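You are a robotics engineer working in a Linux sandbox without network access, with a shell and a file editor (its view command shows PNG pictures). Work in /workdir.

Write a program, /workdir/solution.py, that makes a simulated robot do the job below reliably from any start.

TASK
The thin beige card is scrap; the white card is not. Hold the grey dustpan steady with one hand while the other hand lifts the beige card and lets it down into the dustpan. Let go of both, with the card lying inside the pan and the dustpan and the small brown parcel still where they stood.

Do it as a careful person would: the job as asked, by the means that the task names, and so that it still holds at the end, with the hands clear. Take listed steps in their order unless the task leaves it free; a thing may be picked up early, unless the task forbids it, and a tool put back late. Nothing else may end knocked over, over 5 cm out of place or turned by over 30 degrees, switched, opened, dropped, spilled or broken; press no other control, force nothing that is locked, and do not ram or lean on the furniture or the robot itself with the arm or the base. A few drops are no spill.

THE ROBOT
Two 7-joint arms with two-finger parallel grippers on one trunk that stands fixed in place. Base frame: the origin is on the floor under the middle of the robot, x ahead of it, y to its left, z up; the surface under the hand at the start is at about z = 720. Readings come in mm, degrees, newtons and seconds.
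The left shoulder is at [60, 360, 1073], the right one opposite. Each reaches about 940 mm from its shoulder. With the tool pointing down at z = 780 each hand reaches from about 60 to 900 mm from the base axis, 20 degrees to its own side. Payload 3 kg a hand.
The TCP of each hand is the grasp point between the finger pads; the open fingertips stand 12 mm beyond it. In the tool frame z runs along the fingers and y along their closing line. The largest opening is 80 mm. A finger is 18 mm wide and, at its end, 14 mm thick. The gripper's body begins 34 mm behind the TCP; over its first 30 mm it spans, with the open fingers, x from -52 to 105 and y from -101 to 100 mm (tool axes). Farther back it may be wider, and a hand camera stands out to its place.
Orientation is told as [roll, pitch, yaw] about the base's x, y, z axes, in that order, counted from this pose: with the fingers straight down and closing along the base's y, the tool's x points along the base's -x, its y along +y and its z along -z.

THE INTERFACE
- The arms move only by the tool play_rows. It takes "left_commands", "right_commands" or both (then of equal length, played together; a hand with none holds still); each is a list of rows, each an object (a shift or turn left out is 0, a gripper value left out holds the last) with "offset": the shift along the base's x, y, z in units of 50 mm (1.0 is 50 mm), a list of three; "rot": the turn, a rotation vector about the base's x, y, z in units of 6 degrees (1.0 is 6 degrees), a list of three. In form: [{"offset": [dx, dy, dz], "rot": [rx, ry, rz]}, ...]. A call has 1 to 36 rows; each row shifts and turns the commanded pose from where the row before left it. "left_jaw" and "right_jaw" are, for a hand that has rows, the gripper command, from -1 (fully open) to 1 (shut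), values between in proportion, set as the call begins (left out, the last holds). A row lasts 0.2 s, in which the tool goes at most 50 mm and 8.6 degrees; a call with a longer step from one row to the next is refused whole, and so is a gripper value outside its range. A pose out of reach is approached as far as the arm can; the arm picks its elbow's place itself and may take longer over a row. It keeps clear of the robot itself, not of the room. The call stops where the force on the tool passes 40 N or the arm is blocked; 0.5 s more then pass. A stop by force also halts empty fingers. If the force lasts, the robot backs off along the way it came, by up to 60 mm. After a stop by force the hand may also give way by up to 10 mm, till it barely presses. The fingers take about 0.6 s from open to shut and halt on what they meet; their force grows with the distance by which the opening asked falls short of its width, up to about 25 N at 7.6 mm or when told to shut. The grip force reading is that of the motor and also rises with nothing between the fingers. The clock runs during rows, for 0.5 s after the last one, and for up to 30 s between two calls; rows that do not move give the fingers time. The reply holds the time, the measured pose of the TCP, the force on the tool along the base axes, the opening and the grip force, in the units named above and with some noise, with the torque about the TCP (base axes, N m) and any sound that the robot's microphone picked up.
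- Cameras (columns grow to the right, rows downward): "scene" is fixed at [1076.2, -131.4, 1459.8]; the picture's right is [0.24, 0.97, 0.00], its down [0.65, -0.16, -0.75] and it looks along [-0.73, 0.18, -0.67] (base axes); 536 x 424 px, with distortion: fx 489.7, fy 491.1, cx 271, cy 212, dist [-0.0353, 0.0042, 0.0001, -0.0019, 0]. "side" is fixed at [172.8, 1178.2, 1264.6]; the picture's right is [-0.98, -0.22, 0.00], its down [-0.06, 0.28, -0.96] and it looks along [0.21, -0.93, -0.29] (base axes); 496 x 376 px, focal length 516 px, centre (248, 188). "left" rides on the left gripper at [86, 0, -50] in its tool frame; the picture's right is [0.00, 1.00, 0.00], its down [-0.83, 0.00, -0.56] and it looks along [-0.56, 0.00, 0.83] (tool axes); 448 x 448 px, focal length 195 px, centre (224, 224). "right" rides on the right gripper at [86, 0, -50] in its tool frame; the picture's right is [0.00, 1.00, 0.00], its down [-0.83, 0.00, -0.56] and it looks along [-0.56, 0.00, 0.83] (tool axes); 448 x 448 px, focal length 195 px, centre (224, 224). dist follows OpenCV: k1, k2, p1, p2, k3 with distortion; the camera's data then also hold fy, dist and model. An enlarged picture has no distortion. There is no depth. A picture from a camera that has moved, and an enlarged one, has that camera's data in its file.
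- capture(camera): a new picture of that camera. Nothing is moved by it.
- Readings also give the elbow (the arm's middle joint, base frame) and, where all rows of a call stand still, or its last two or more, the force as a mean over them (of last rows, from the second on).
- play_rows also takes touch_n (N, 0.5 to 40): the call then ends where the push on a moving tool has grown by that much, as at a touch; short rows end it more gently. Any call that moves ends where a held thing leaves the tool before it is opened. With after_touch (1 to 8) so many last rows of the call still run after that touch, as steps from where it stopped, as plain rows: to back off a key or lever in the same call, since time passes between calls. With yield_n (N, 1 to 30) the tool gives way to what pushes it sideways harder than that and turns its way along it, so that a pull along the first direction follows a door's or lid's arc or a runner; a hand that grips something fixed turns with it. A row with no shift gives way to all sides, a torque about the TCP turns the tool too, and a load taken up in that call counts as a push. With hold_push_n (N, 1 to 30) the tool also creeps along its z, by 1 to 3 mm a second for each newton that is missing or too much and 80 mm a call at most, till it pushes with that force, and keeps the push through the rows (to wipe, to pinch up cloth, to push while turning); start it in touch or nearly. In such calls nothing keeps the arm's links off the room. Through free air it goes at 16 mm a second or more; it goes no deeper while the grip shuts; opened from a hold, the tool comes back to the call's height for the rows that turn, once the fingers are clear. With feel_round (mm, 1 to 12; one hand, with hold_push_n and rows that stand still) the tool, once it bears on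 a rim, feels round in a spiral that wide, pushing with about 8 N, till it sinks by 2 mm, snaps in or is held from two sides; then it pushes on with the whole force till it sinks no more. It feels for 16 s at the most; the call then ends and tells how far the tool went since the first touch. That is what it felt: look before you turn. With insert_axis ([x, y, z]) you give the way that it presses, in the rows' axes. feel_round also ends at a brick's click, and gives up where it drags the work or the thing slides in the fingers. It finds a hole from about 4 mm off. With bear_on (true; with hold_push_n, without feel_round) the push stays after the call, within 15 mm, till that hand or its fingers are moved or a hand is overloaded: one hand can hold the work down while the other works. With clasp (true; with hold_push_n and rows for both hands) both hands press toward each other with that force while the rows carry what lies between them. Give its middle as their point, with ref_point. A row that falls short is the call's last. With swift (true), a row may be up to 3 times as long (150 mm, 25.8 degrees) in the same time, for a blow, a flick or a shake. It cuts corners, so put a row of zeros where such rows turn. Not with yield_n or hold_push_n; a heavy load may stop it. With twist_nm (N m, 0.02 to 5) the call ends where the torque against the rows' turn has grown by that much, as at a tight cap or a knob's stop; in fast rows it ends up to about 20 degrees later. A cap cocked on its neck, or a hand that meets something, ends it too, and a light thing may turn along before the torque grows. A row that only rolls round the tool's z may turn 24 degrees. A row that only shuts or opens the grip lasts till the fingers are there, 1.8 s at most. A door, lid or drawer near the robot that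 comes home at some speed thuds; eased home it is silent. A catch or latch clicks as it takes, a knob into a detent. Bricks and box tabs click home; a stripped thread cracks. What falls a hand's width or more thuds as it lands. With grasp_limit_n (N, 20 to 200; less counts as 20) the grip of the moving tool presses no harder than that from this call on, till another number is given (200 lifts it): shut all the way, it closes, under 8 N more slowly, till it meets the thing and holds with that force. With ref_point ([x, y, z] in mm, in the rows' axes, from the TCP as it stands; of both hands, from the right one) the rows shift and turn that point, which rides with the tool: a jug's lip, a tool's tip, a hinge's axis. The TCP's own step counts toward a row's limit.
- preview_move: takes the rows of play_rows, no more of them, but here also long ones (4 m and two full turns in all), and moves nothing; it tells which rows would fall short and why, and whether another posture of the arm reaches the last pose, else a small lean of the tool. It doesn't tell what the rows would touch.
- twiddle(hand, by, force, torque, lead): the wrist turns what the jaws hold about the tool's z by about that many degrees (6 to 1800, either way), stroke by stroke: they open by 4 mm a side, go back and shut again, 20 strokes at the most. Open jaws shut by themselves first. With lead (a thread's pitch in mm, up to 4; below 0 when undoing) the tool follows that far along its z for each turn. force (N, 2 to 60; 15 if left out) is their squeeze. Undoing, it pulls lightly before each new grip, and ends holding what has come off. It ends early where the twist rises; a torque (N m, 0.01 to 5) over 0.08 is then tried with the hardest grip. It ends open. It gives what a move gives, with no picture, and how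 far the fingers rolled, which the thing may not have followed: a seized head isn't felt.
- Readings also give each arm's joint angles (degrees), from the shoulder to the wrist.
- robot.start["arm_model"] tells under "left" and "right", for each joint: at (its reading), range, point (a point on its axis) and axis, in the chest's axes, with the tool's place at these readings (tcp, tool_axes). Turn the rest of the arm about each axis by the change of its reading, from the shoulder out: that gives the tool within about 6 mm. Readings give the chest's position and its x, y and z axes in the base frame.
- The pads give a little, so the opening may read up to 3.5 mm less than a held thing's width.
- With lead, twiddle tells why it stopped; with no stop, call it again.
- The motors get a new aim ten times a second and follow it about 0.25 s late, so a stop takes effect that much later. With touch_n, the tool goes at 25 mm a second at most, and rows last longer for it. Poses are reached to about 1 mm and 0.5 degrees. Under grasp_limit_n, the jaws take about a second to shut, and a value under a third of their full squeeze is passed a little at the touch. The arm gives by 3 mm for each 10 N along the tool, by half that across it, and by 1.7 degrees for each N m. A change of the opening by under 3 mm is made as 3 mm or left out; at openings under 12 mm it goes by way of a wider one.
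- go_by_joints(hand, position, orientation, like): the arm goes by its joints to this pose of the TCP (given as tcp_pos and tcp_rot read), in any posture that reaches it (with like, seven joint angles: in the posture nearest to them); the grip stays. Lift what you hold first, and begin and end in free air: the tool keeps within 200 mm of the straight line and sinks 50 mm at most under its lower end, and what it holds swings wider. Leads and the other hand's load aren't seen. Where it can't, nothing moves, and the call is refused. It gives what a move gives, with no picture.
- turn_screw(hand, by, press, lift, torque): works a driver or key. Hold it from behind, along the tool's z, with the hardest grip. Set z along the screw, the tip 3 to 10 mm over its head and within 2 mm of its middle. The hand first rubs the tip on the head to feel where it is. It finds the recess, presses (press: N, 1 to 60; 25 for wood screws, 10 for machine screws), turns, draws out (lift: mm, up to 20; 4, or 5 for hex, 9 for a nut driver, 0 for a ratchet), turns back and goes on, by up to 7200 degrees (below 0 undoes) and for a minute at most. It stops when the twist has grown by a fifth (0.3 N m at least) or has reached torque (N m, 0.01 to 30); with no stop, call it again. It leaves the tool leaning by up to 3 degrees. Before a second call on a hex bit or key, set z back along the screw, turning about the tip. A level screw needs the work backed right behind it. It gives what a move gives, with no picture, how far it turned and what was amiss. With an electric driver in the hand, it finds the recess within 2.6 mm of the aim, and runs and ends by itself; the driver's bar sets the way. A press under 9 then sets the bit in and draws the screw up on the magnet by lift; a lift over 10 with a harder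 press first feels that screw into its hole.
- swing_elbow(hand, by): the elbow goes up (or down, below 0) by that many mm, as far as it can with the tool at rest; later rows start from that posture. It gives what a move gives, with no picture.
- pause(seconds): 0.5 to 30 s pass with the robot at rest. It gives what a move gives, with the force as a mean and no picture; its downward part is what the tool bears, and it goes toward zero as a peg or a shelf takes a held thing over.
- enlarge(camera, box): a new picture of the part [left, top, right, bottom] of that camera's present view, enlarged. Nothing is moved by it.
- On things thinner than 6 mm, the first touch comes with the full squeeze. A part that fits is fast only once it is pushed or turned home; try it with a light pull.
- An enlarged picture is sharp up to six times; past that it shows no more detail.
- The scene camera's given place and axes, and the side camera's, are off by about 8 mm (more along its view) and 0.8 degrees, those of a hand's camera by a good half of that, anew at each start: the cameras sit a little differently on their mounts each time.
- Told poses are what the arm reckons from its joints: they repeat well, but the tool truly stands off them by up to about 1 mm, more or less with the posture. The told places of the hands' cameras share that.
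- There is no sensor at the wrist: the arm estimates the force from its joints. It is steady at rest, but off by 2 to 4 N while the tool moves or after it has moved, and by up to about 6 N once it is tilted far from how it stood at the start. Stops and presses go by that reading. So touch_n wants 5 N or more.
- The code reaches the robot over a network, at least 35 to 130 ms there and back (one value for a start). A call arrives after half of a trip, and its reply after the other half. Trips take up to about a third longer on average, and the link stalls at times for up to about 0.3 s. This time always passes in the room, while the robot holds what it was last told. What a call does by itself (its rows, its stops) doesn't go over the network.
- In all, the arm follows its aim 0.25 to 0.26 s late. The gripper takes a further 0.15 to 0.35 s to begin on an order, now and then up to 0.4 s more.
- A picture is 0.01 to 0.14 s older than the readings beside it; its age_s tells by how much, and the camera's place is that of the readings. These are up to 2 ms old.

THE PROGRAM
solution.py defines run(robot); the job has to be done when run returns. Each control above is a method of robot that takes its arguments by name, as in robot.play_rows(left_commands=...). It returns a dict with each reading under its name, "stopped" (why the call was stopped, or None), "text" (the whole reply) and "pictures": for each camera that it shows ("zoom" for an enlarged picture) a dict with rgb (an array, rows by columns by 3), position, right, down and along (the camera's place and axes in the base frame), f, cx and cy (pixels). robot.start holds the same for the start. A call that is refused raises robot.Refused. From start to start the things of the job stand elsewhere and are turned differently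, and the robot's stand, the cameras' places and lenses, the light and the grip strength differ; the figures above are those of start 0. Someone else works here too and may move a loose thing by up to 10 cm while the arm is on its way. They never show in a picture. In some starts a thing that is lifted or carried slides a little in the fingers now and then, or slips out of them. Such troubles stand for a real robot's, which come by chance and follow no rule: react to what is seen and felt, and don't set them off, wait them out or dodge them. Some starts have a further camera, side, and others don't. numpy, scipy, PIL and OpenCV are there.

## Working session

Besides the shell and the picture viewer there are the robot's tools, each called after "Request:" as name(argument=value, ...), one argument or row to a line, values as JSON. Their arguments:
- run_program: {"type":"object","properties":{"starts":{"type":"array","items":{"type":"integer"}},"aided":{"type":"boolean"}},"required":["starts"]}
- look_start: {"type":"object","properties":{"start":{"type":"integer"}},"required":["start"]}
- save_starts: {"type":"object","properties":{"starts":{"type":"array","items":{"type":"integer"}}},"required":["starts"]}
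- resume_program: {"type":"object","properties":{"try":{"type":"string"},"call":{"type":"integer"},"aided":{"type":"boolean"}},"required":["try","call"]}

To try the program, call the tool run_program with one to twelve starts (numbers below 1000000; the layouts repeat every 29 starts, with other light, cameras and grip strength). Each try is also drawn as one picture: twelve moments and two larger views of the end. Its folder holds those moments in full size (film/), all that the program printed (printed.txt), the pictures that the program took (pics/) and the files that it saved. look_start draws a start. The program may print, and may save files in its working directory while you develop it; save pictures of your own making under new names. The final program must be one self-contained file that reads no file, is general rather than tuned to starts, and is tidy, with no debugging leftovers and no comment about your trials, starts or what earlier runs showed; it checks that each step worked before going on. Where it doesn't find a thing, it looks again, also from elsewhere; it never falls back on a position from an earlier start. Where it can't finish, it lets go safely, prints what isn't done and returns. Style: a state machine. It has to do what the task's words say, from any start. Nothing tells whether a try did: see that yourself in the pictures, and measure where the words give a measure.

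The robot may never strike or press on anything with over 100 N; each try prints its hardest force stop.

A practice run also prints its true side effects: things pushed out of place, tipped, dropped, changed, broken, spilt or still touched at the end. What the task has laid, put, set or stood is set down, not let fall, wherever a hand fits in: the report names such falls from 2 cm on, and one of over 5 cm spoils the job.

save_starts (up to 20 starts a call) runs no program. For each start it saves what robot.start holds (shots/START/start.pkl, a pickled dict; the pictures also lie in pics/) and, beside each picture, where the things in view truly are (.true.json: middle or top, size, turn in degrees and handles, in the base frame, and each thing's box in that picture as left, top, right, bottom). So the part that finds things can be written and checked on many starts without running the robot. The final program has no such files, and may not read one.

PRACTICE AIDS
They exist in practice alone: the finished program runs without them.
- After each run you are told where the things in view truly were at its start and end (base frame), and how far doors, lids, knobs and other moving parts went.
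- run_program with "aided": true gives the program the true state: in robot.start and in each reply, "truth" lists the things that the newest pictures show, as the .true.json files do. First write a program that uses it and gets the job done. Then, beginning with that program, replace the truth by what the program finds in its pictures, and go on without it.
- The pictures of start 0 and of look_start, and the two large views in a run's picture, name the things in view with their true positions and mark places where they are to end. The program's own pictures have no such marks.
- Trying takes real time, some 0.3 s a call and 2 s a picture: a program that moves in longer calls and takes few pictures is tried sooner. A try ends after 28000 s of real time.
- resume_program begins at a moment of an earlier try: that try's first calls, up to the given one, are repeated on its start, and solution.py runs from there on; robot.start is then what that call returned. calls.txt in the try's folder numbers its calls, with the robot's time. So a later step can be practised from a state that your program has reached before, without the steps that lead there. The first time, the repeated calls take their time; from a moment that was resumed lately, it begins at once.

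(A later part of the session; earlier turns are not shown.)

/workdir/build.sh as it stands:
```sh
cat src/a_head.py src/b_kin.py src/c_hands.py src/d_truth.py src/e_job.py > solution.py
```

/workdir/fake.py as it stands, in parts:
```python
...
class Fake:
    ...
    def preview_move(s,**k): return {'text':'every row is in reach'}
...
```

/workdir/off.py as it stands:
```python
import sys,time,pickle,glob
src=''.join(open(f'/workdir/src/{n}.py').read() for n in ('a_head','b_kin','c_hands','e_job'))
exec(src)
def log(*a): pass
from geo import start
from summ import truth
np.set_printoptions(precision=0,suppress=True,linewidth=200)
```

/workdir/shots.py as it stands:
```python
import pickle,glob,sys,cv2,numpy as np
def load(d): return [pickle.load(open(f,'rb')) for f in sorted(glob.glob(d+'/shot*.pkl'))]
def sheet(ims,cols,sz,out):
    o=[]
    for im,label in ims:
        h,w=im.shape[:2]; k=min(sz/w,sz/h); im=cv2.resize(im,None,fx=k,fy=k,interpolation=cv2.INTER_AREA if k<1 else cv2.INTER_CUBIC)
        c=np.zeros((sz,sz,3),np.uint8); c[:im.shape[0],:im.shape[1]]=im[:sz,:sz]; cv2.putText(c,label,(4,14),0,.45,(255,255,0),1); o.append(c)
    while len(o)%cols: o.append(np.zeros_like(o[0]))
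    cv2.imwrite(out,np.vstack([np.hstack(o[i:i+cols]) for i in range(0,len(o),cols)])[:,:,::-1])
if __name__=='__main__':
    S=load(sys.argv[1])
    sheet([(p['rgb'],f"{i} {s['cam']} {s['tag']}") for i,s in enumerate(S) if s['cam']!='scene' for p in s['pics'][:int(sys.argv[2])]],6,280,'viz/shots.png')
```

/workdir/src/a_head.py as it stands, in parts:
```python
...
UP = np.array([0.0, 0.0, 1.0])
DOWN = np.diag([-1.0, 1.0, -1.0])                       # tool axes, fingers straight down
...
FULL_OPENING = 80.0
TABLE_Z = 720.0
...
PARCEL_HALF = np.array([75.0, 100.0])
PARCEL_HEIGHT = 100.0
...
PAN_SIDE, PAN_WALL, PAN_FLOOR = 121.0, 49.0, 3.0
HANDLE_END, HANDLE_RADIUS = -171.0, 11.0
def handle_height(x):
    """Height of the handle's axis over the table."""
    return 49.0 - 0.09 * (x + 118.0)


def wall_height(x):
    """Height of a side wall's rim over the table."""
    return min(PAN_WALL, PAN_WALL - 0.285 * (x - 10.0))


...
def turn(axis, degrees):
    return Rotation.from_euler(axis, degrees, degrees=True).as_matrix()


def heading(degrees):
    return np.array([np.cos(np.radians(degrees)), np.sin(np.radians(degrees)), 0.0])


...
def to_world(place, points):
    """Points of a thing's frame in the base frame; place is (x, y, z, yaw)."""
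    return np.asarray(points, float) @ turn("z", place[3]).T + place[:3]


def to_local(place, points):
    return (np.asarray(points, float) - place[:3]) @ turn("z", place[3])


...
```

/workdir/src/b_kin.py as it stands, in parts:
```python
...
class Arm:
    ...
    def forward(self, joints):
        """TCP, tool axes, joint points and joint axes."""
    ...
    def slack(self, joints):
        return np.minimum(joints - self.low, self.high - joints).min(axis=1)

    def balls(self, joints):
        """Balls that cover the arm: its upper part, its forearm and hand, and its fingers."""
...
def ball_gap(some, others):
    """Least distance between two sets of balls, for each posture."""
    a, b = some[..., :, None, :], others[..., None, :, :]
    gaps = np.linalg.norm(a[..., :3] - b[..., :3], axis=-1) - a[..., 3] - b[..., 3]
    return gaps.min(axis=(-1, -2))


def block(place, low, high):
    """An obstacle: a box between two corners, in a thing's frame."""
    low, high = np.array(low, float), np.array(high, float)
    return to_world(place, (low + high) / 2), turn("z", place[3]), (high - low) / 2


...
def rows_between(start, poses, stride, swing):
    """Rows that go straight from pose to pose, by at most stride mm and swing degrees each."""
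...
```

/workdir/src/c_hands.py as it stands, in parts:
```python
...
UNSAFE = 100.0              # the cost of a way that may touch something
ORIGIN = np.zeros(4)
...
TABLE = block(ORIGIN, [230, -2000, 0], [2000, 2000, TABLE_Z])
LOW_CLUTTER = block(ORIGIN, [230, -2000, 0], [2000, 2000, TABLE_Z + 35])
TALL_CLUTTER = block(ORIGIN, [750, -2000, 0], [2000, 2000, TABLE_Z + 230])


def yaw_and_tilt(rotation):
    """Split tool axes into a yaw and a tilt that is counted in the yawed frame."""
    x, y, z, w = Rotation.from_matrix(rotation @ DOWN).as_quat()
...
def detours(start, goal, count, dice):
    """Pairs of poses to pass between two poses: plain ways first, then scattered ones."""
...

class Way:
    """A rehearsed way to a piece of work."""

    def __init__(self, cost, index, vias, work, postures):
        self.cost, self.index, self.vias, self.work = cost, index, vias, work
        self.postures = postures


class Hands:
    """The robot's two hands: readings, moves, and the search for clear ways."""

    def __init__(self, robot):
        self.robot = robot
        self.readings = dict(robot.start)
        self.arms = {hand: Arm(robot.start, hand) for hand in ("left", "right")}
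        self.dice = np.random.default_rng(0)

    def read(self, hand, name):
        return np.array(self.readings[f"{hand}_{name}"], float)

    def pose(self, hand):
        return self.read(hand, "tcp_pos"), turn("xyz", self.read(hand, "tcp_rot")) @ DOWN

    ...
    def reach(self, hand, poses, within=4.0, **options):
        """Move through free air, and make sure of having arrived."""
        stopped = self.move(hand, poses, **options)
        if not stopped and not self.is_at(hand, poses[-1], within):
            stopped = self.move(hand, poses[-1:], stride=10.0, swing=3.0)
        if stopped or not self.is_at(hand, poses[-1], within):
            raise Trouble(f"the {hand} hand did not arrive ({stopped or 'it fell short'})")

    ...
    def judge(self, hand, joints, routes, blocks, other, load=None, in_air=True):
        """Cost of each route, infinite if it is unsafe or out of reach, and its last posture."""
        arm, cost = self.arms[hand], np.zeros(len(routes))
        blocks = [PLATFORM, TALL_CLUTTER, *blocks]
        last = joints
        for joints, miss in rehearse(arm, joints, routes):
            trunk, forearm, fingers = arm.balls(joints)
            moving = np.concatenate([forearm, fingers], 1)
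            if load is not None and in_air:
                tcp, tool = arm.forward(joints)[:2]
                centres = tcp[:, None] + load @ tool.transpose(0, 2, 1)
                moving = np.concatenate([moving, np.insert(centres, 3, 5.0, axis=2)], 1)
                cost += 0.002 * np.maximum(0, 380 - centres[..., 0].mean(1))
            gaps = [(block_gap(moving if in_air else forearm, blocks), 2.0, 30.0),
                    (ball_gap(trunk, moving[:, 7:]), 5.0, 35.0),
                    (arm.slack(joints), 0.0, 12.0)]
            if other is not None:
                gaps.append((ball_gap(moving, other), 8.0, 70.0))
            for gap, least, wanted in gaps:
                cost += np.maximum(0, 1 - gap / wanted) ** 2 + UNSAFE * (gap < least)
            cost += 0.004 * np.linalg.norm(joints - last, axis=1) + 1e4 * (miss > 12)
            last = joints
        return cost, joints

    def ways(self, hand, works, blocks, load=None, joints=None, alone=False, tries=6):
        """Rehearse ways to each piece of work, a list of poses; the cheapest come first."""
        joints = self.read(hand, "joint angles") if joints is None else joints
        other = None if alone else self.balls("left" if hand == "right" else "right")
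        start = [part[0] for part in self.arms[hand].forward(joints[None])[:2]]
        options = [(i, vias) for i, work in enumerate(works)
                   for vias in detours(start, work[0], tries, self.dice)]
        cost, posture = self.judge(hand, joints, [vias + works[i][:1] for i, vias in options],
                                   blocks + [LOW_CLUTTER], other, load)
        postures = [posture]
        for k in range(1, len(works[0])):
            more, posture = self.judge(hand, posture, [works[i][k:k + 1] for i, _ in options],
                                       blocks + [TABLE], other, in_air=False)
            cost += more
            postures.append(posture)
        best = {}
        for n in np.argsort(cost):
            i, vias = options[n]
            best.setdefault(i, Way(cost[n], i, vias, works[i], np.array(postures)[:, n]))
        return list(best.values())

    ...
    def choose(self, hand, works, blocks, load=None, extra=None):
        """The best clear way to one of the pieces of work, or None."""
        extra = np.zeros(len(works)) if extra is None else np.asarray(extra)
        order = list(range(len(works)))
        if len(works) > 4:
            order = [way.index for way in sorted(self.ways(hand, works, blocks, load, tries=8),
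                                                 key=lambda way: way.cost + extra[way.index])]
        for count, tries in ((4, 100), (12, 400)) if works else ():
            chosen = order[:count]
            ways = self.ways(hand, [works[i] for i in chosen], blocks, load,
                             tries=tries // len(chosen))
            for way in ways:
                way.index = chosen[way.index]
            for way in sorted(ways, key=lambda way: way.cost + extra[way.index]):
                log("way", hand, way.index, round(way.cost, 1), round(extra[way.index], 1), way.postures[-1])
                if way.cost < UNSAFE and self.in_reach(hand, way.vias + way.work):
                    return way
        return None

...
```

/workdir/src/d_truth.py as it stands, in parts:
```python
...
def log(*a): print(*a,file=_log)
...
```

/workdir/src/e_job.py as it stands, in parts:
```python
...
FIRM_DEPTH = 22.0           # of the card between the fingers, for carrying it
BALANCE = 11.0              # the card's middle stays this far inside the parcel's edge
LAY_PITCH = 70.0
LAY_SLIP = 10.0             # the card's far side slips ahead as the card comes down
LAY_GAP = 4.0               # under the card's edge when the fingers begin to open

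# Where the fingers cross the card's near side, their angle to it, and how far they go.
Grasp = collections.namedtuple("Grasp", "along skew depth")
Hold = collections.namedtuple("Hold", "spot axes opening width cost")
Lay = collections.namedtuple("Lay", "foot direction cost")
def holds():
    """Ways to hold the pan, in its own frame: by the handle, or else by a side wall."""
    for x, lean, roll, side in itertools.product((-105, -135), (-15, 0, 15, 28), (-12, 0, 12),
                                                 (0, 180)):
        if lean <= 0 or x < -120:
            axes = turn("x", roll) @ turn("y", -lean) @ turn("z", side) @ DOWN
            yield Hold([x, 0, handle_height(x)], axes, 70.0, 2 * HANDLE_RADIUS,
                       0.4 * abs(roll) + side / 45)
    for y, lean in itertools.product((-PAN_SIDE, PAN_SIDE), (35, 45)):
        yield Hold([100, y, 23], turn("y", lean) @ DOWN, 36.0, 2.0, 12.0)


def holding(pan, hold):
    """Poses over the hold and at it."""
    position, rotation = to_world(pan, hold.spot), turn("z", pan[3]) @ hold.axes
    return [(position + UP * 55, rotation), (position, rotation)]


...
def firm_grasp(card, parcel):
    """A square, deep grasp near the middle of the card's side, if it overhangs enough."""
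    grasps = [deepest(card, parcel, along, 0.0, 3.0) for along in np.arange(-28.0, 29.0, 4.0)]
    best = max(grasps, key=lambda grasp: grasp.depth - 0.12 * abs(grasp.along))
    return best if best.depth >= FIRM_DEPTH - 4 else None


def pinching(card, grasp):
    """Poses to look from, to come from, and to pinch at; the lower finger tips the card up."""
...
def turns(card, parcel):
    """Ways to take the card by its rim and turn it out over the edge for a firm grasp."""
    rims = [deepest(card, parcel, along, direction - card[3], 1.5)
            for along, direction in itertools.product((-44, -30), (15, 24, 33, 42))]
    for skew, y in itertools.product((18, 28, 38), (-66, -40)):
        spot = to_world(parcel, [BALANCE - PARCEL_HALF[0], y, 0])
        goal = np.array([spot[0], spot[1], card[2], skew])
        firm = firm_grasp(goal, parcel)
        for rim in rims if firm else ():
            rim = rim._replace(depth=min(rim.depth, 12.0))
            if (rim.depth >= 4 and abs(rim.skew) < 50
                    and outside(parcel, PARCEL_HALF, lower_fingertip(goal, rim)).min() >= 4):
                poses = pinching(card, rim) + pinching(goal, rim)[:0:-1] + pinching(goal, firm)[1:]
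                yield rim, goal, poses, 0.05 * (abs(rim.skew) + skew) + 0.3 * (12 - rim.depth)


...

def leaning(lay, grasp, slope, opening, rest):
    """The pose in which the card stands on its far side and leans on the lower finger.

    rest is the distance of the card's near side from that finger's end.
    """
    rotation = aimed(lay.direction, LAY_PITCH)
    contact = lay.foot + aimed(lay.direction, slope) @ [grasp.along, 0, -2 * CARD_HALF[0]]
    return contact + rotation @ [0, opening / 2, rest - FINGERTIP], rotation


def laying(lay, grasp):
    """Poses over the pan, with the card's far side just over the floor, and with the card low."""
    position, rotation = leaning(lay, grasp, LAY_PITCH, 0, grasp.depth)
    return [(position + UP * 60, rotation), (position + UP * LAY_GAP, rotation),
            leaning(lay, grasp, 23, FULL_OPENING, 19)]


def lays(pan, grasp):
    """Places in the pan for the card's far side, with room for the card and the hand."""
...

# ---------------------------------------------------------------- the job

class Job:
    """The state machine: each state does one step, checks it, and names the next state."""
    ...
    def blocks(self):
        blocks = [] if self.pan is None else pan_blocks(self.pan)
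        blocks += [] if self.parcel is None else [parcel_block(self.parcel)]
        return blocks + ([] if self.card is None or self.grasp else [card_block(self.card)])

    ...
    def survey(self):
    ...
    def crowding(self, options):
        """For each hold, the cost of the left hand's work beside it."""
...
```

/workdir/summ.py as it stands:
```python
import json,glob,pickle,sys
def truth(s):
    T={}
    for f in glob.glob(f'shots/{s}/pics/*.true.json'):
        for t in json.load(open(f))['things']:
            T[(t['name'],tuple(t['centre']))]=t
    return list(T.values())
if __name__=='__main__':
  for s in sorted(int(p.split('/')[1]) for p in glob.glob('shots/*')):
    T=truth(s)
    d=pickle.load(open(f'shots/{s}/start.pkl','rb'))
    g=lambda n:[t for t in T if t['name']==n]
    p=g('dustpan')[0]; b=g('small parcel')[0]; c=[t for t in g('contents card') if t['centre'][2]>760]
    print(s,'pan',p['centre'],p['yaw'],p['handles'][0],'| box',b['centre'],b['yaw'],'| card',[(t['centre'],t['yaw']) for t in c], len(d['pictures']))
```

```bash
cd /workdir && for s in 009_start17 009_start18 009_start21 008_start7 008_start10; do echo == $s; grep -E "^way|^STATE (hold|carry|turn|pinch|let)" runs/$s/log.txt | tail -n +5 | head -10| sed 's/  */ /g; s/\.[0-9]\b//g' | grep way | cut -c1-100; done; python3 - <<'EOF'
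from shots import *
np.set_printoptions(precision=0,suppress=True,linewidth=200)
for d in ('009_start17','009_start18','009_start21','008_start7','008_start10'):
    S=load('runs/'+d); print(d,[ (s['tag'],np.array(s['readings']['left_joint angles']).astype(int).tolist()) for s in S if s['tag'] in('pinched','low') and s['cam']=='left'])
EOF
```

```text
== 009_start17
way right 20 2 3 [ 15 14 0 163 -4 1 20. ]
way left 0 1 2 [ 3 23 43 159 -116 87 79]
way left 0 0 0 [ -7 26 51 161 -119 92 78]
way left 7 1 2 [ 28 87 53 43 -49 49 -119]
way left 0 0 0 [-31 -36 41. 141. 23 84 -4]
== 009_start18
way right 26 0 1 [ 34 19 -20 150 76. 20 -141]
way left 4 1 2 [ 27 21 27 152 -107 82. 79]
way left 8 0 3 [ 23 20 28 155 -110 81 80]
way left 0 0 0 [ 16 20 33 157 -111 83 80]
way left 4 4 0 [ -1. 59 45 108 -52 23 -113]
== 009_start21
way right 37 7 51 [ 10 22 -24 164 86 53 -7]
way left 1 1 3 [ 19 18 37 162 -105 85 85. ]
way left 0 1 0 [ 8 22. 46 163 -107 89 84]
way left 1 10 2 [ 30 68 44. 76 -76 55 5]
way left 0 1 0 [-101 46 127 140 -25 86 45]
== 008_start7
way left 1 1 3 [-24 -78 120 163 -0 9. 29]
way left 0 0 0 [-27 -73 114 163 -27 10. 48]
way left 9 2 2 [ 32. 88 57 47 -56 48 -114]
way left 0 1 0 [-20 -31 32 141 18. 82 0]
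way right 0 6 0 [ -7 -27 14 142. 7 80 2]
== 008_start10
way left 12 1 5 [ 20 17. 32 164 -99 83 87]
way left 0 2 0 [ 3 21. 47 165 -103 89 86]
way left 0 4 2 [ 37. 75 37 56 -66 57 0]
way left 0 1 0 [-24 -33 35 141 19 83 -1]
way right 0 0 0 [ 3 -27. 4 142 4 79 6]
009_start17 [('pinched', [5, 16, 39, 162, -120, 81, 80]), ('pinched', [-4, 25, 49, 160, -118, 90, 79]), ('low', [28, 87, 52, 42, -48, 49, -120])]
009_start18 [('pinched', [25, 16, 25, 157, -113, 78, 80]), ('pinched', [24, 16, 26, 158, -113, 78, 80]), ('pinched', [18, 19, 31, 157, -111, 81, 80]), ('low', [0, 59, 45, 108, -52, 23, -113])]
009_start21 [('pinched', [22, 14, 33, 162, -99, 82, 83]), ('pinched', [11, 20, 44, 163, -106, 88, 84]), ('low', [30, 68, 44, 76, -76, 55, 6])]
008_start7 []
008_start10 []
```

```bash
cd /workdir && python3 - <<'EOF'
from shots import *
ims=[]
for d in ('009_start17','009_start18','009_start21'):
    S=load('runs/'+d)
    print([(i,s['cam'][0],s['tag'],len(s['pics'])) for i,s in enumerate(S)][:9])
    for i in (0,2): ims.append((S[i]['pics'][1]['rgb'],f'{d} {i}'))
print(S[0]['pics'][1]['rgb'].shape,S[0]['pics'][1]['f'])
sheet(ims,3,520,'viz/a.png')
EOF
```

```text
[(0, 'r', 'pan', 2), (1, 'l', 'card', 2), (2, 'r', 'pan', 2), (3, 'l', 'card', 2), (4, 'r', 'pan', 1), (5, 'l', 'pan', 2), (6, 'l', 'card', 2), (7, 'l', 'card', 2), (8, 'l', 'pinched', 1)]
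[(0, 'r', 'pan', 2), (1, 'l', 'card', 2), (2, 'r', 'pan', 2), (3, 'l', 'card', 2), (4, 'r', 'pan', 1), (5, 'l', 'pan', 2), (6, 'l', 'card', 2), (7, 'l', 'card', 2), (8, 'l', 'pinched', 1)]
[(0, 'r', 'pan', 2), (1, 'l', 'card', 2), (2, 'r', 'pan', 2), (3, 'l', 'card', 2), (4, 'r', 'pan', 1), (5, 'l', 'pan', 2), (6, 'l', 'card', 2), (7, 'l', 'card', 2), (8, 'l', 'pinched', 1)]
(448, 448, 3) 411.3
```

View /workdir/viz/a.png

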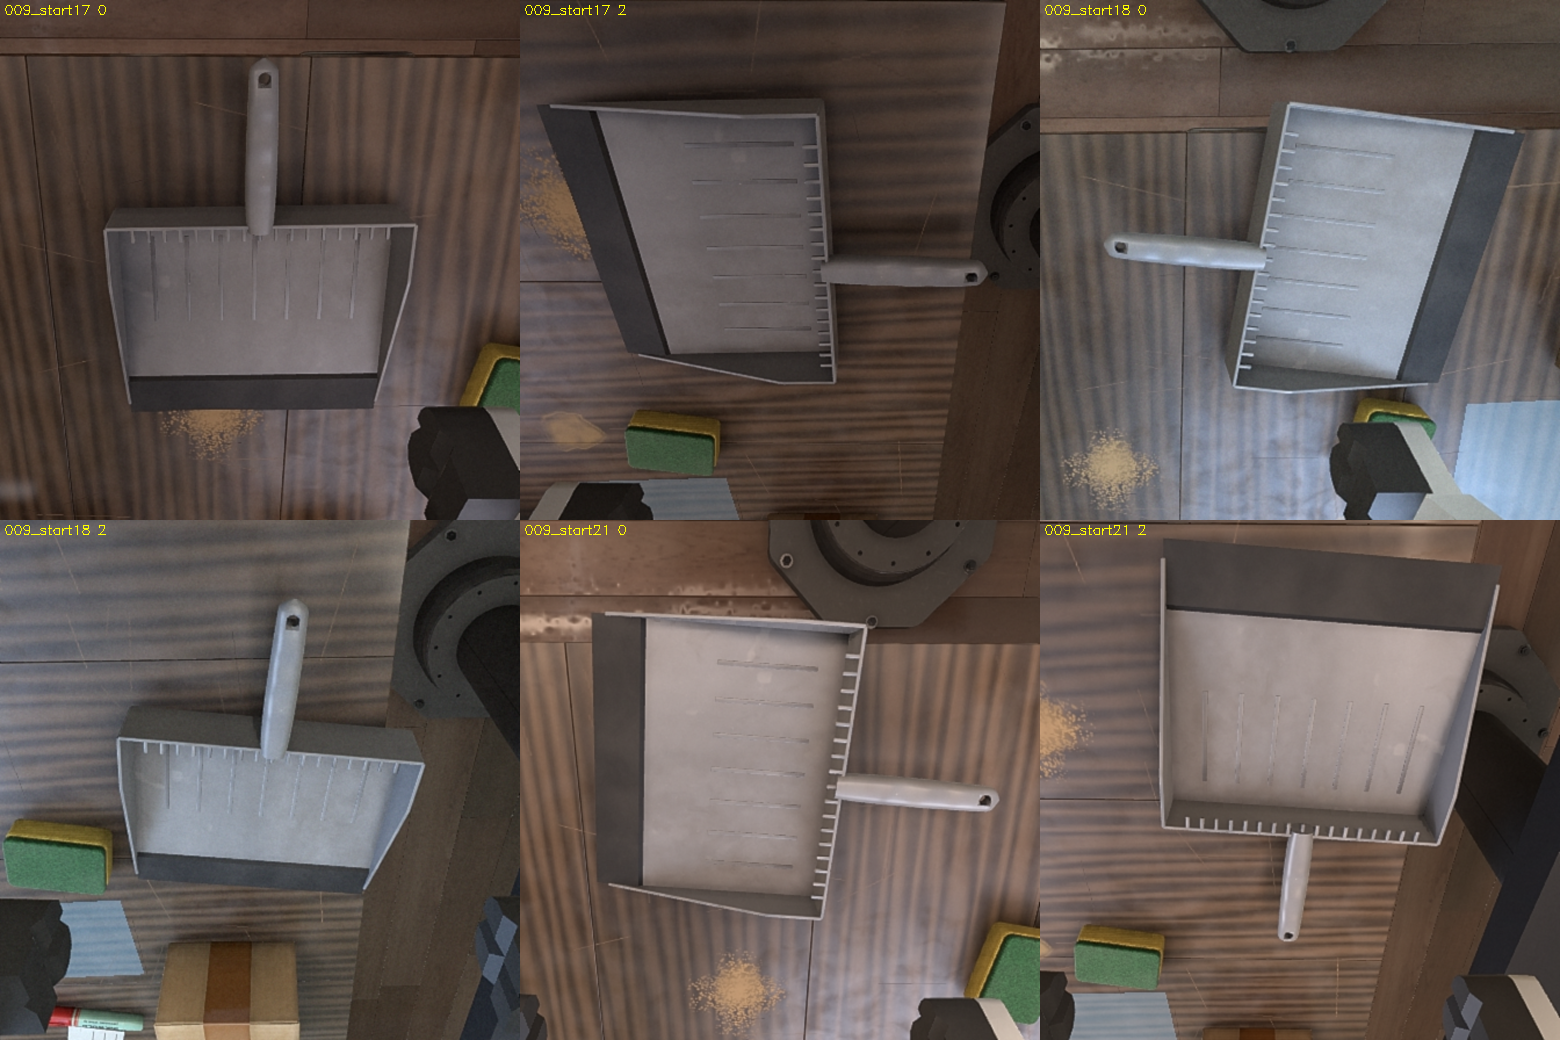

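```bash
cd /workdir && python3 - <<'EOF'
s=open('src/c_hands.py').read()
s=s.replace("""                    (arm.slack(joints), 0.0, 12.0)]""","""                    (arm.slack(joints), 0.0, 12.0),
                    (85 - np.abs(joints[:, [0, 2]]).max(axis=1), 0.0, 25.0)]""")
open('src/c_hands.py','w').write(s)
EOF
cat > e4.py <<'EOF'
exec(open('fake.py').read().split("if __name__")[0])
def holds():
    for x, lean, side in itertools.product((-105, -135), (-15, 0, 15, 28), (0, 180)):
        if lean <= 0 or x < -120:
            axes = turn("y", -lean) @ turn("z", side) @ DOWN
            yield Hold([x, 0, handle_height(x)], axes, 70.0, (x,lean,side),0)
    for y, (x,lean),side in itertools.product((-PAN_SIDE, PAN_SIDE), ((100,35),(100,45),(30,0),(30,20),(70,0)),(0,180)):
        yield Hold([x, y, max(wall_height(x)-6,23)], turn("y", lean) @turn('z',side)@ DOWN, 36.0, (x,y,lean,side), 0)
for n in map(int,sys.argv[1:]):
    r=Fake(n); j=Job(r); j.survey(); H=j.hands
    O=list(holds()); ex=j.crowding(O)
    W=H.ways('right',[holding(j.pan,h) for h in O],j.blocks(),tries=16)
    print(n,j.pan)
    for w in sorted(W,key=lambda w:w.cost+ex[w.index])[:6]: print('   ',O[w.index].width,'%.0f %.0f'%(w.cost,ex[w.index]),w.postures[-1])
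EOF
export OMP_NUM_THREADS=1; (python3 e4.py 0 6 7 8 11 14 21 > /tmp/f1.txt 2>&1 &) ; python3 e4.py 15 16 17 23 28 10 18 > /tmp/f2.txt 2>&1; sleep 5; cat /tmp/f1.txt /tmp/f2.txt | sed 's/  */ /g; s/\. / /g; s/\.\]/]/g; s/\.0//g' | awk '/^[0-9]/{printf "\n%s:",$0;k=0;next}{k++; if(k<=4)printf " |%s",$0}'
```

```text
0 [ 449 -194 720 2]: | (-135, 28, 180) 6 9 [ 20 12 11 161 -140 24 -13] | (-135, 15, 180) 8 14 [ 43 16 -16 153 -142 3 -12] | (100, 121, 35, 0) 3 37 [24 50 3 92 12 71 17] | (-105, 0, 0) 6 41 [ 27 14 -0 166 -10 -0 35]
6 [ 501 -227 720 -12]: | (-135, 28, 0) 31 5 [ 78 32 -29 168 22 -30 46] | (-135, 15, 180) 2 38 [ 21 17 -3 152 -109 7 -41] | (-135, 28, 180) 4 38 [ 21 15 5 155 -125 22 -19] | (-135, 15, 0) 18 38 [ -59 50 68 158 -111 51 116]
7 [ 441 -291 720 -4]: | (100, -121, 35, 0) 1 90 [ 1 40 -7 111 4 64 -5] | (100, 121, 35, 0) 4 133 [ 14 45 3 102 11 67 13] | (30, 121, 20, 0) 1 268 [ 17 29 4 130 10 40 17] | (30, 121, 20, 180) 2 268 [ 35 30 -12 129 23 42 -172]
8 [ 458 -187 720 7]: | (-135, 28, 180) 5 4 [ 19 13 10 160 -148 22 -12] | (-135, 0, 0) 14 5 [ 23 13 -1 167 -35 -1 50] | (-135, 15, 180) 6 16 [ 33 16 -8 153 -144 4 -18] | (-105, 0, 0) 5 33 [ 27 15 0 165 -4 1 24]
11 [ 460 -252 720 5]: | (-135, 15, 180) 18 25 [ 22 15 -6 155 -161 5 -8] | (-135, -15, 0) 4 44 [ 13 10 6 165 8 19 7] | (100, 121, 35, 0) 4 57 [22 48 1 96 10 70 12] | (-105, 0, 0) 9 55 [ 18 13 -1 168 -4 -2 16]
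14 [ 498 -228 720 -10]: | (-135, 28, 180) 3 26 [ 17 15 8 156 -128 22 -19] | (-135, 15, 180) 2 27 [ 16 17 2 153 -113 8 -40] | (-135, 15, 0) 11 27 [ -58 45 66 158 -111 45 116] | (-135, 0, 180) 2 114 [ 34 15 -3 163 17 2 -155]
21 [ 410 -252 720 -94]: | (100, 121, 45, 0) 3 36 [ -8 34 -3 130 69 51 21] | (100, 121, 35, 0) 1 40 [ -5 31 -2 132 66 40 27] | (100, -121, 45, 0) 9 39 [ 3 21 -17 164 85 51 -8] | (-105, -15, 0) 2 96 [ 8 23 26 149 60 2 67]
15 [ 436 -229 720 -10]: | (100, -121, 45, 0) 3 13 [ 3 44 -6 107 10 74 1] | (100, -121, 35, 0) 1 55 [ 4 38 -6 117 10 61 1] | (-105, 0, 0) 7 61 [ 26 14 -2 168 -20 -2 53] | (100, 121, 35, 0) 5 66 [18 47 3 98 16 67 19]
16 [ 485 -246 720 -2]: | (-135, 28, 180) 3 14 [ 7 13 13 159 -146 22 -14] | (-135, 15, 180) 5 17 [ 17 16 -2 153 -137 5 -27] | (-135, 15, 0) 18 17 [ -54 29 57 160 -118 28 116] | (-135, 0, 0) 8 75 [ 17 13 -1 168 -21 -1 40]
17 [ 519 -254 720 1]: | (-135, 28, 180) 4 16 [ 15 15 1 154 -156 18 -10] | (-135, 15, 180) 3 30 [ 4 19 4 149 -134 4 -40] | (-135, 15, 0) 7 30 [ -45 26 46 155 -118 19 112] | (-135, 28, 0) 25 69 [ -69 44 64 162 -138 44 116]
23 [ 488 -191 720 -3]: | (-135, 15, 0) 11 3 [ -50 39 63 158 -111 39 116] | (-135, 0, 0) 2 12 [ 26 15 2 163 -12 2 43] | (-135, 15, 180) 3 24 [ 18 17 3 152 -116 8 -41] | (-135, 28, 180) 3 23 [ 20 15 9 155 -132 22 -19]
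28 [ 451 -257 720 -2]: | (-135, 15, 180) 15 39 [ 36 15 -15 156 -155 5 -2] | (100, 121, 35, 0) 11 49 [17 47 3 97 11 69 15] | (100, -121, 35, 0) 4 61 [ 4 42 -6 109 4 65 -3] | (-135, 28, 180) 12 60 [ 12 10 10 165 -149 24 -9]
10 [ 467 -266 720 -85]: | (100, -121, 45, 0) 2 10 [ -9 24 -9 152 66 50 3] | (100, -121, 35, 0) 1 27 [ -6 21 -6 155 69 38 5] | (100, 121, 45, 0) 2 54 [ -4 42 -6 113 59 59 28] | (100, 121, 35, 0) 1 64 [ 4 39 -11 116 58 51 31]
18 [ 453 -165 720 83]: | (-135, 15, 0) 1 1 [ 27 18 -13 151 74 19 -140] | (-135, 28, 0) 1 1 [ 32 20 -25 150 85 35 -155] | (-135, 0, 0) 0 4 [ 20 17 -6 157 17 7 -86] | (-135, 28, 180) 2 4 [ 7 18 -0 150 80 28 26]
```

```bash
cd /workdir && cat > e5.py <<'EOF'
exec(open('e4.py').read().split("for n in map")[0])
n=int(sys.argv[1]); r=Fake(n); j=Job(r); j.survey(); H=j.hands; blocks=j.blocks()
O=[h for h in holds() if h.width in((-135,28,180),(-135,15,180),(-135,0,0),(-105,0,0),(-105,-15,0),(30,-121,0,0),(30,-121,0,180),(100,-121,45,0))]
W=sorted(H.ways('right',[holding(j.pan,h) for h in O],blocks,tries=40),key=lambda w:w.index)
for w in W: print(O[w.index].width,'%.0f'%w.cost,w.postures[-1])
card = np.append(to_world(j.parcel, [BALANCE - PARCEL_HALF[0], -50, PARCEL_HEIGHT]), 35); grasp = Grasp(8.0, 0.0, FIRM_DEPTH)
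taking = H.ways("left", [pinching(card, grasp)], blocks, alone=True, tries=40)[0]
P=list(lays(j.pan,grasp))
for w in sorted(H.ways('left',[laying(l,grasp) for l in P],blocks,joints=taking.postures[0],alone=True,tries=12),key=lambda w:w.index):
    b=H.balls('left',w.postures[-1:])
    if w.cost<400: print(int(P[w.index].direction),to_local(j.pan,P[w.index].foot)[:2],'%.0f %.0f'%(P[w.index].cost,w.cost),w.postures[-1],np.array([ball_gap(b,H.balls('right',v.postures[-1:]))[0] for v in W]))
EOF
python3 e5.py 7 | sed 's/  */ /g; s/\. / /g; s/\.\]/]/g; s/\.0//g'
```

```text
(-105, -15, 0) 4 [ 15 11 1 164 15 19 5]
(-105, 0, 0) 2003 [-93 -25 130 163 88 18 -43]
(-135, 0, 0) 2174 [-53 -63 111 168 104 59 -36]
(-135, 15, 180) 19 [ 26 13 -11 159 -158 7 -2]
(-135, 28, 180) 13 [ 1 9 15 168 -153 26 -8]
(100, -121, 45, 0) 1921 [ 4 47 -11 101 6 78 -7]
(30, -121, 0, 0) 1 [ -1 22 -4 152 13 7 -13]
(30, -121, 0, 180) 1 [ 3 22 -6 151 19 7 -198]
71 [50 60] 4 2 [ 47 80 34 39 -49 84 53] [-63 -66 -41 -53 -12 36 -40 -45]
86 [40 60] 2 6 [ 59 76 1 38 -13 82 59] [-68 -69 -41 -62 -16 29 -42 -42]
191 [10 -0] 1 11 [ 42 79 27 40 -10 73 -205] [-31 -18 36 0 21 -19 -7 -8]
191 [10 10] 1 5 [ 40 91 56 26 -40 82 -202] [-21 -6 34 5 27 -22 -4 -4]
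266 [ 40 -80] 2 1 [ 30 87 58 52 -59 48 -112] [-28 -40 1 13 36 -25 -45 -45]
281 [ 50 -60] 4 1 [ 25 82 54 63 -64 43 -90] [-20 -24 11 37 50 -6 -37 -37]
281 [ 50 -50] 4 1 [ 23 81 53 67 -64 41 -89] [-11 -15 18 39 53 3 -31 -31]
```

```bash
cd /workdir && python3 - <<'EOF'
from summ import truth
for n in range(0,11):
    print([[ (t['centre'][:2],t['yaw']) for t in truth(m) if t['name']=='dustpan'][0] for m in (n,n+29)])
EOF
```

```text
[([449.0, -194.0], 2.0), ([449.0, -194.0], 2.0)]
[([431.0, -284.0], 79.0), ([431.0, -284.0], 79.0)]
[([458.0, -358.0], 100.0), ([458.0, -358.0], 100.0)]
[([468.0, -354.0], 106.0), ([468.0, -354.0], 106.0)]
[([409.0, -331.0], 82.0), ([409.0, -331.0], 82.0)]
[([384.0, -327.0], 73.0), ([384.0, -327.0], 73.0)]
[([501.0, -227.0], -12.0), ([501.0, -227.0], -12.0)]
[([441.0, -291.0], -4.0), ([441.0, -291.0], -4.0)]
[([458.0, -187.0], 7.0), ([458.0, -187.0], 7.0)]
[([380.0, -388.0], 111.0), ([380.0, -388.0], 111.0)]
[([467.0, -266.0], -85.0), ([468.0, -266.0], -85.0)]
```

```bash
cd /workdir && python3 - <<'EOF'
from shots import *
ims=[]
for d in ('009_start17','009_start18','009_start21','009_start32'):
    S=load('runs/'+d)
    for i in (1,3,6,7): ims.append((S[i]['pics'][1]['rgb'],f'{d} {i}'))
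sheet(ims,4,380,'viz/a.png')
EOF
```

```text
(no output)
```

View /workdir/viz/a.png

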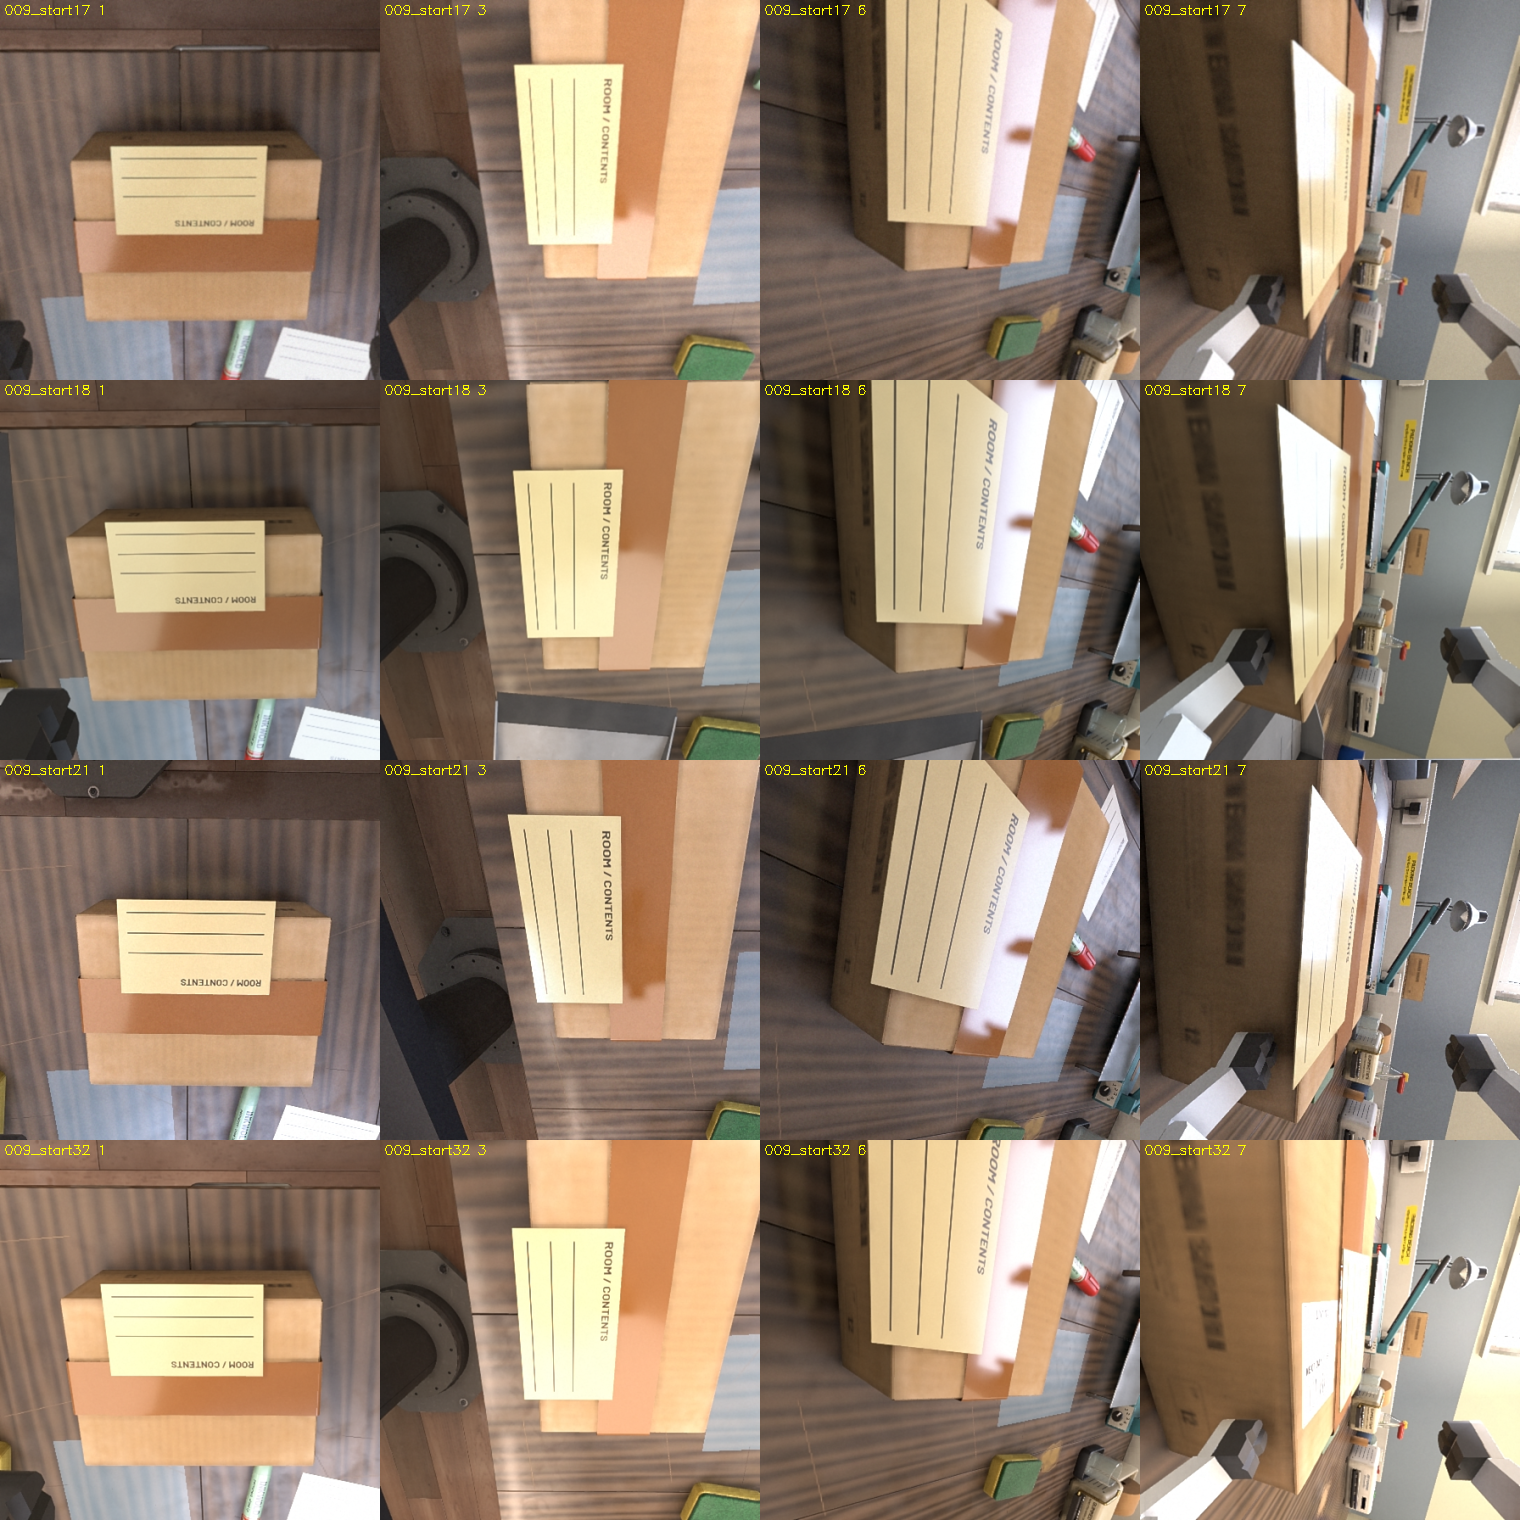

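```bash
cd /workdir && cp -r src src_v1 && python3 - <<'EOF'
s=open('src/c_hands.py').read()
a=s.index("    def ways(self"); 
s=s[:a]+'''    def ways(self, hand, works, blocks, tries, load=None, joints=None, alone=False):
        """The cheapest of so many ways to each piece of work, which is a list of poses."""
        arm = self.arms[hand]
        joints = self.read(hand, "joint angles") if joints is None else joints
        other = None if alone else self.balls("left" if hand == "right" else "right")
        start = [part[0] for part in arm.forward(joints[None])[:2]]
        options = [(i, vias) for i, work in enumerate(works)
                   for vias in detours(start, work[0], tries, self.dice)]
        cost, posture = self.judge(hand, joints, [vias + works[i][:1] for i, vias in options],
                                   blocks + [LOW_CLUTTER], other, load)
        postures = [posture]
        for k in range(1, len(works[0])):
            more, posture = self.judge(hand, posture, [works[i][k:k + 1] for i, _ in options],
                                       blocks + [TABLE], other, in_air=False)
            cost += more + 4 * np.maximum(0, 1 - arm.slack(posture) / 12) ** 2
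            postures.append(posture)
        best = tries * np.arange(len(works)) + cost.reshape(-1, tries).argmin(axis=1)
        return [Way(i, cost[n], options[n][1], works[i], np.array(postures)[:, n])
                for i, n in enumerate(best)]

    def in_reach(self, hand, poses):
        """Whether the robot's own preview finds every pose in reach."""
        rows = rows_between(self.pose(hand), poses, 120.0, 30.0)[:36]
        try:
            text = self.robot.preview_move(**{f"{hand}_commands": rows})["text"]
            if "fall short" in text: log("  PREVIEW", len(rows), text)
            return "fall short" not in text
        except self.robot.Refused:
            return False

    def choose(self, hand, works, blocks, load=None, extra=lambda way: 0.0):
        """The best clear way to one of the pieces of work, or None."""
        for effort in (1, 4) if works else ():
            tries = effort * int(np.clip(480 // len(works), 10, 60))
            ways = [way for way in self.ways(hand, works, blocks, tries, load) if way.cost < UNSAFE]
            for way in sorted(ways, key=lambda way: way.cost + extra(way)):
                log("way", hand, way.index, round(way.cost, 1), round(extra(way), 1), way.postures[-1])
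                if self.in_reach(hand, way.vias + way.work):
                    return way
        return None

    def travel(self, hand, works, blocks, load=None, extra=lambda way: 0.0, **options):
        """Go to the first pose of the best piece of work, and return its index."""
        way = self.choose(hand, works, blocks, load, extra)
        if way is None:
            raise NoWay(f"there is no clear way for the {hand} hand")
        self.reach(hand, way.vias + way.work[:1], **options)
        return way.index
'''
a=s.index("class Way:"); b=s.index("class Hands:")
s=s[:a]+'''class NoWay(Trouble):
    """No clear way was found, and nothing has moved."""


'''+s[b:]
s=s.replace('''TALL_CLUTTER = block(ORIGIN, [750, -2000, 0], [2000, 2000, TABLE_Z + 230])
''','''TALL_CLUTTER = block(ORIGIN, [750, -2000, 0], [2000, 2000, TABLE_Z + 230])

# A rehearsed way to a piece of work, and the arm's postures at the poses of that work.
Way = collections.namedtuple("Way", "index cost vias work postures")
''')
s=s.replace('Way = collections.namedtuple("Way", "index cost vias work postures")','Way = collections.namedtuple("Way", "option cost vias work postures")').replace('way.index','way.option')
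open('src/c_hands.py','w').write(s)

s=open('src/e_job.py').read()
a=s.index("# ---------------------------------------------------------------- the job")
work=s[:a]
work=work.replace('''    for x, lean, roll, side in itertools.product((-105, -135), (-15, 0, 15, 28), (-12, 0, 12),
                                                 (0, 180)):
        if lean <= 0 or x < -120:
            axes = turn("x", roll) @ turn("y", -lean) @ turn("z", side) @ DOWN
            yield Hold([x, 0, handle_height(x)], axes, 70.0, 2 * HANDLE_RADIUS,
                       0.4 * abs(roll) + side / 45)
    for y, lean in itertools.product((-PAN_SIDE, PAN_SIDE), (35, 45)):
        yield Hold([100, y, 23], turn("y", lean) @ DOWN, 36.0, 2.0, 12.0)
''','''    for (x, lean), side in itertools.product(
            ((-105, -15), (-105, 0), (-135, -15), (-135, 0), (-135, 15), (-135, 28), (-115, 22)),
            (0, 180)):
        axes = turn("y", -lean) @ turn("z", side) @ DOWN
        yield Hold([x, 0, handle_height(x)], axes, 70.0, 2 * HANDLE_RADIUS, side / 90)
    for y, lean in itertools.product((-PAN_SIDE, PAN_SIDE), (35, 45)):
        yield Hold([100, y, 23], turn("y", lean) @ DOWN, 36.0, 2.0, 25.0)
''')
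work=work.replace('''        firm = firm_grasp(goal, parcel)
        for rim''','''        firm = firm_grasp(goal + [SETTLING, 0, 0, 0], parcel)
        for rim''')
work=work.replace('''LAY_PITCH = 70.0''','''SETTLING = 2.5              # when let go, it may settle this much further in
LAY_PITCH = 70.0''')
work=work.replace('''LAY_GAP = 4.0               # under the card's edge when the fingers begin to open
''','''LAY_GAP = 4.0               # under the card's edge when the fingers begin to open
# Letting the card down: the opening, the card's slope, and where it rests on the lower finger.
LAY_STAGES = ((24.0, 61, 25), (52.0, 50, 27), (FULL_OPENING, 27, 25))
LAY_RETREAT = 18.0
''')
work=work.replace('''    """Poses over the pan, with the card's far side just over the floor, and with the card low."""
    position, rotation = leaning(lay, grasp, LAY_PITCH, 0, grasp.depth)
    return [(position + UP * 60, rotation), (position + UP * LAY_GAP, rotation),
            leaning(lay, grasp, 23, FULL_OPENING, 19)]
''','''    """Poses over the pan, with the card just over its floor, with it low, and clear of it."""
    position, rotation = leaning(lay, grasp, 0, LAY_PITCH, grasp.depth)
    low = leaning(lay, grasp, *LAY_STAGES[-1])[0]
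    return [(spot, rotation) for spot in (position + UP * 60, position + UP * LAY_GAP, low,
                                          low - LAY_RETREAT * heading(lay.direction))]
''')
work=work.replace("def leaning(lay, grasp, slope, opening, rest):","def leaning(lay, grasp, opening, slope, rest):")
open('src/e_work.py','w').write(work)
EOF
python3 - <<'EOF'
exec(open('/workdir/src/a_head.py').read()); exec(open('/workdir/src/e_work.py').read())
lay=Lay(np.zeros(3),0,0); g=Grasp(0,0,22)
for st in ((0,70,22),)+LAY_STAGES+((80,23,19),):
    p,R=leaning(lay,g,*st); tip=p+R@[0,-st[0]/2,12]; print(st,p.round(1),'inner tip',tip.round(1),'outer',(tip-14*R[:,1]).round(1))
EOF
```

```text
(0, 70, 22) [-22.2   0.   61.1] inner tip [-18.1   0.   49.8] outer [-31.3   0.   45. ]
(24.0, 61, 25) [-20.6   0.   57.5] inner tip [-27.8   0.   42.1] outer [-41.    0.   37.3]
(52.0, 50, 27) [-18.6   0.   52.3] inner tip [-39.    0.   32.1] outer [-52.1   0.   27.3]
(80.0, 27, 25) [-24.8   0.   35.5] inner tip [-58.3   0.   10.6] outer [-71.4   0.    5.8]
(80, 23, 19) [-29.1   0.   36.4] inner tip [-62.5   0.   11.5] outer [-75.7   0.    6.7]
```

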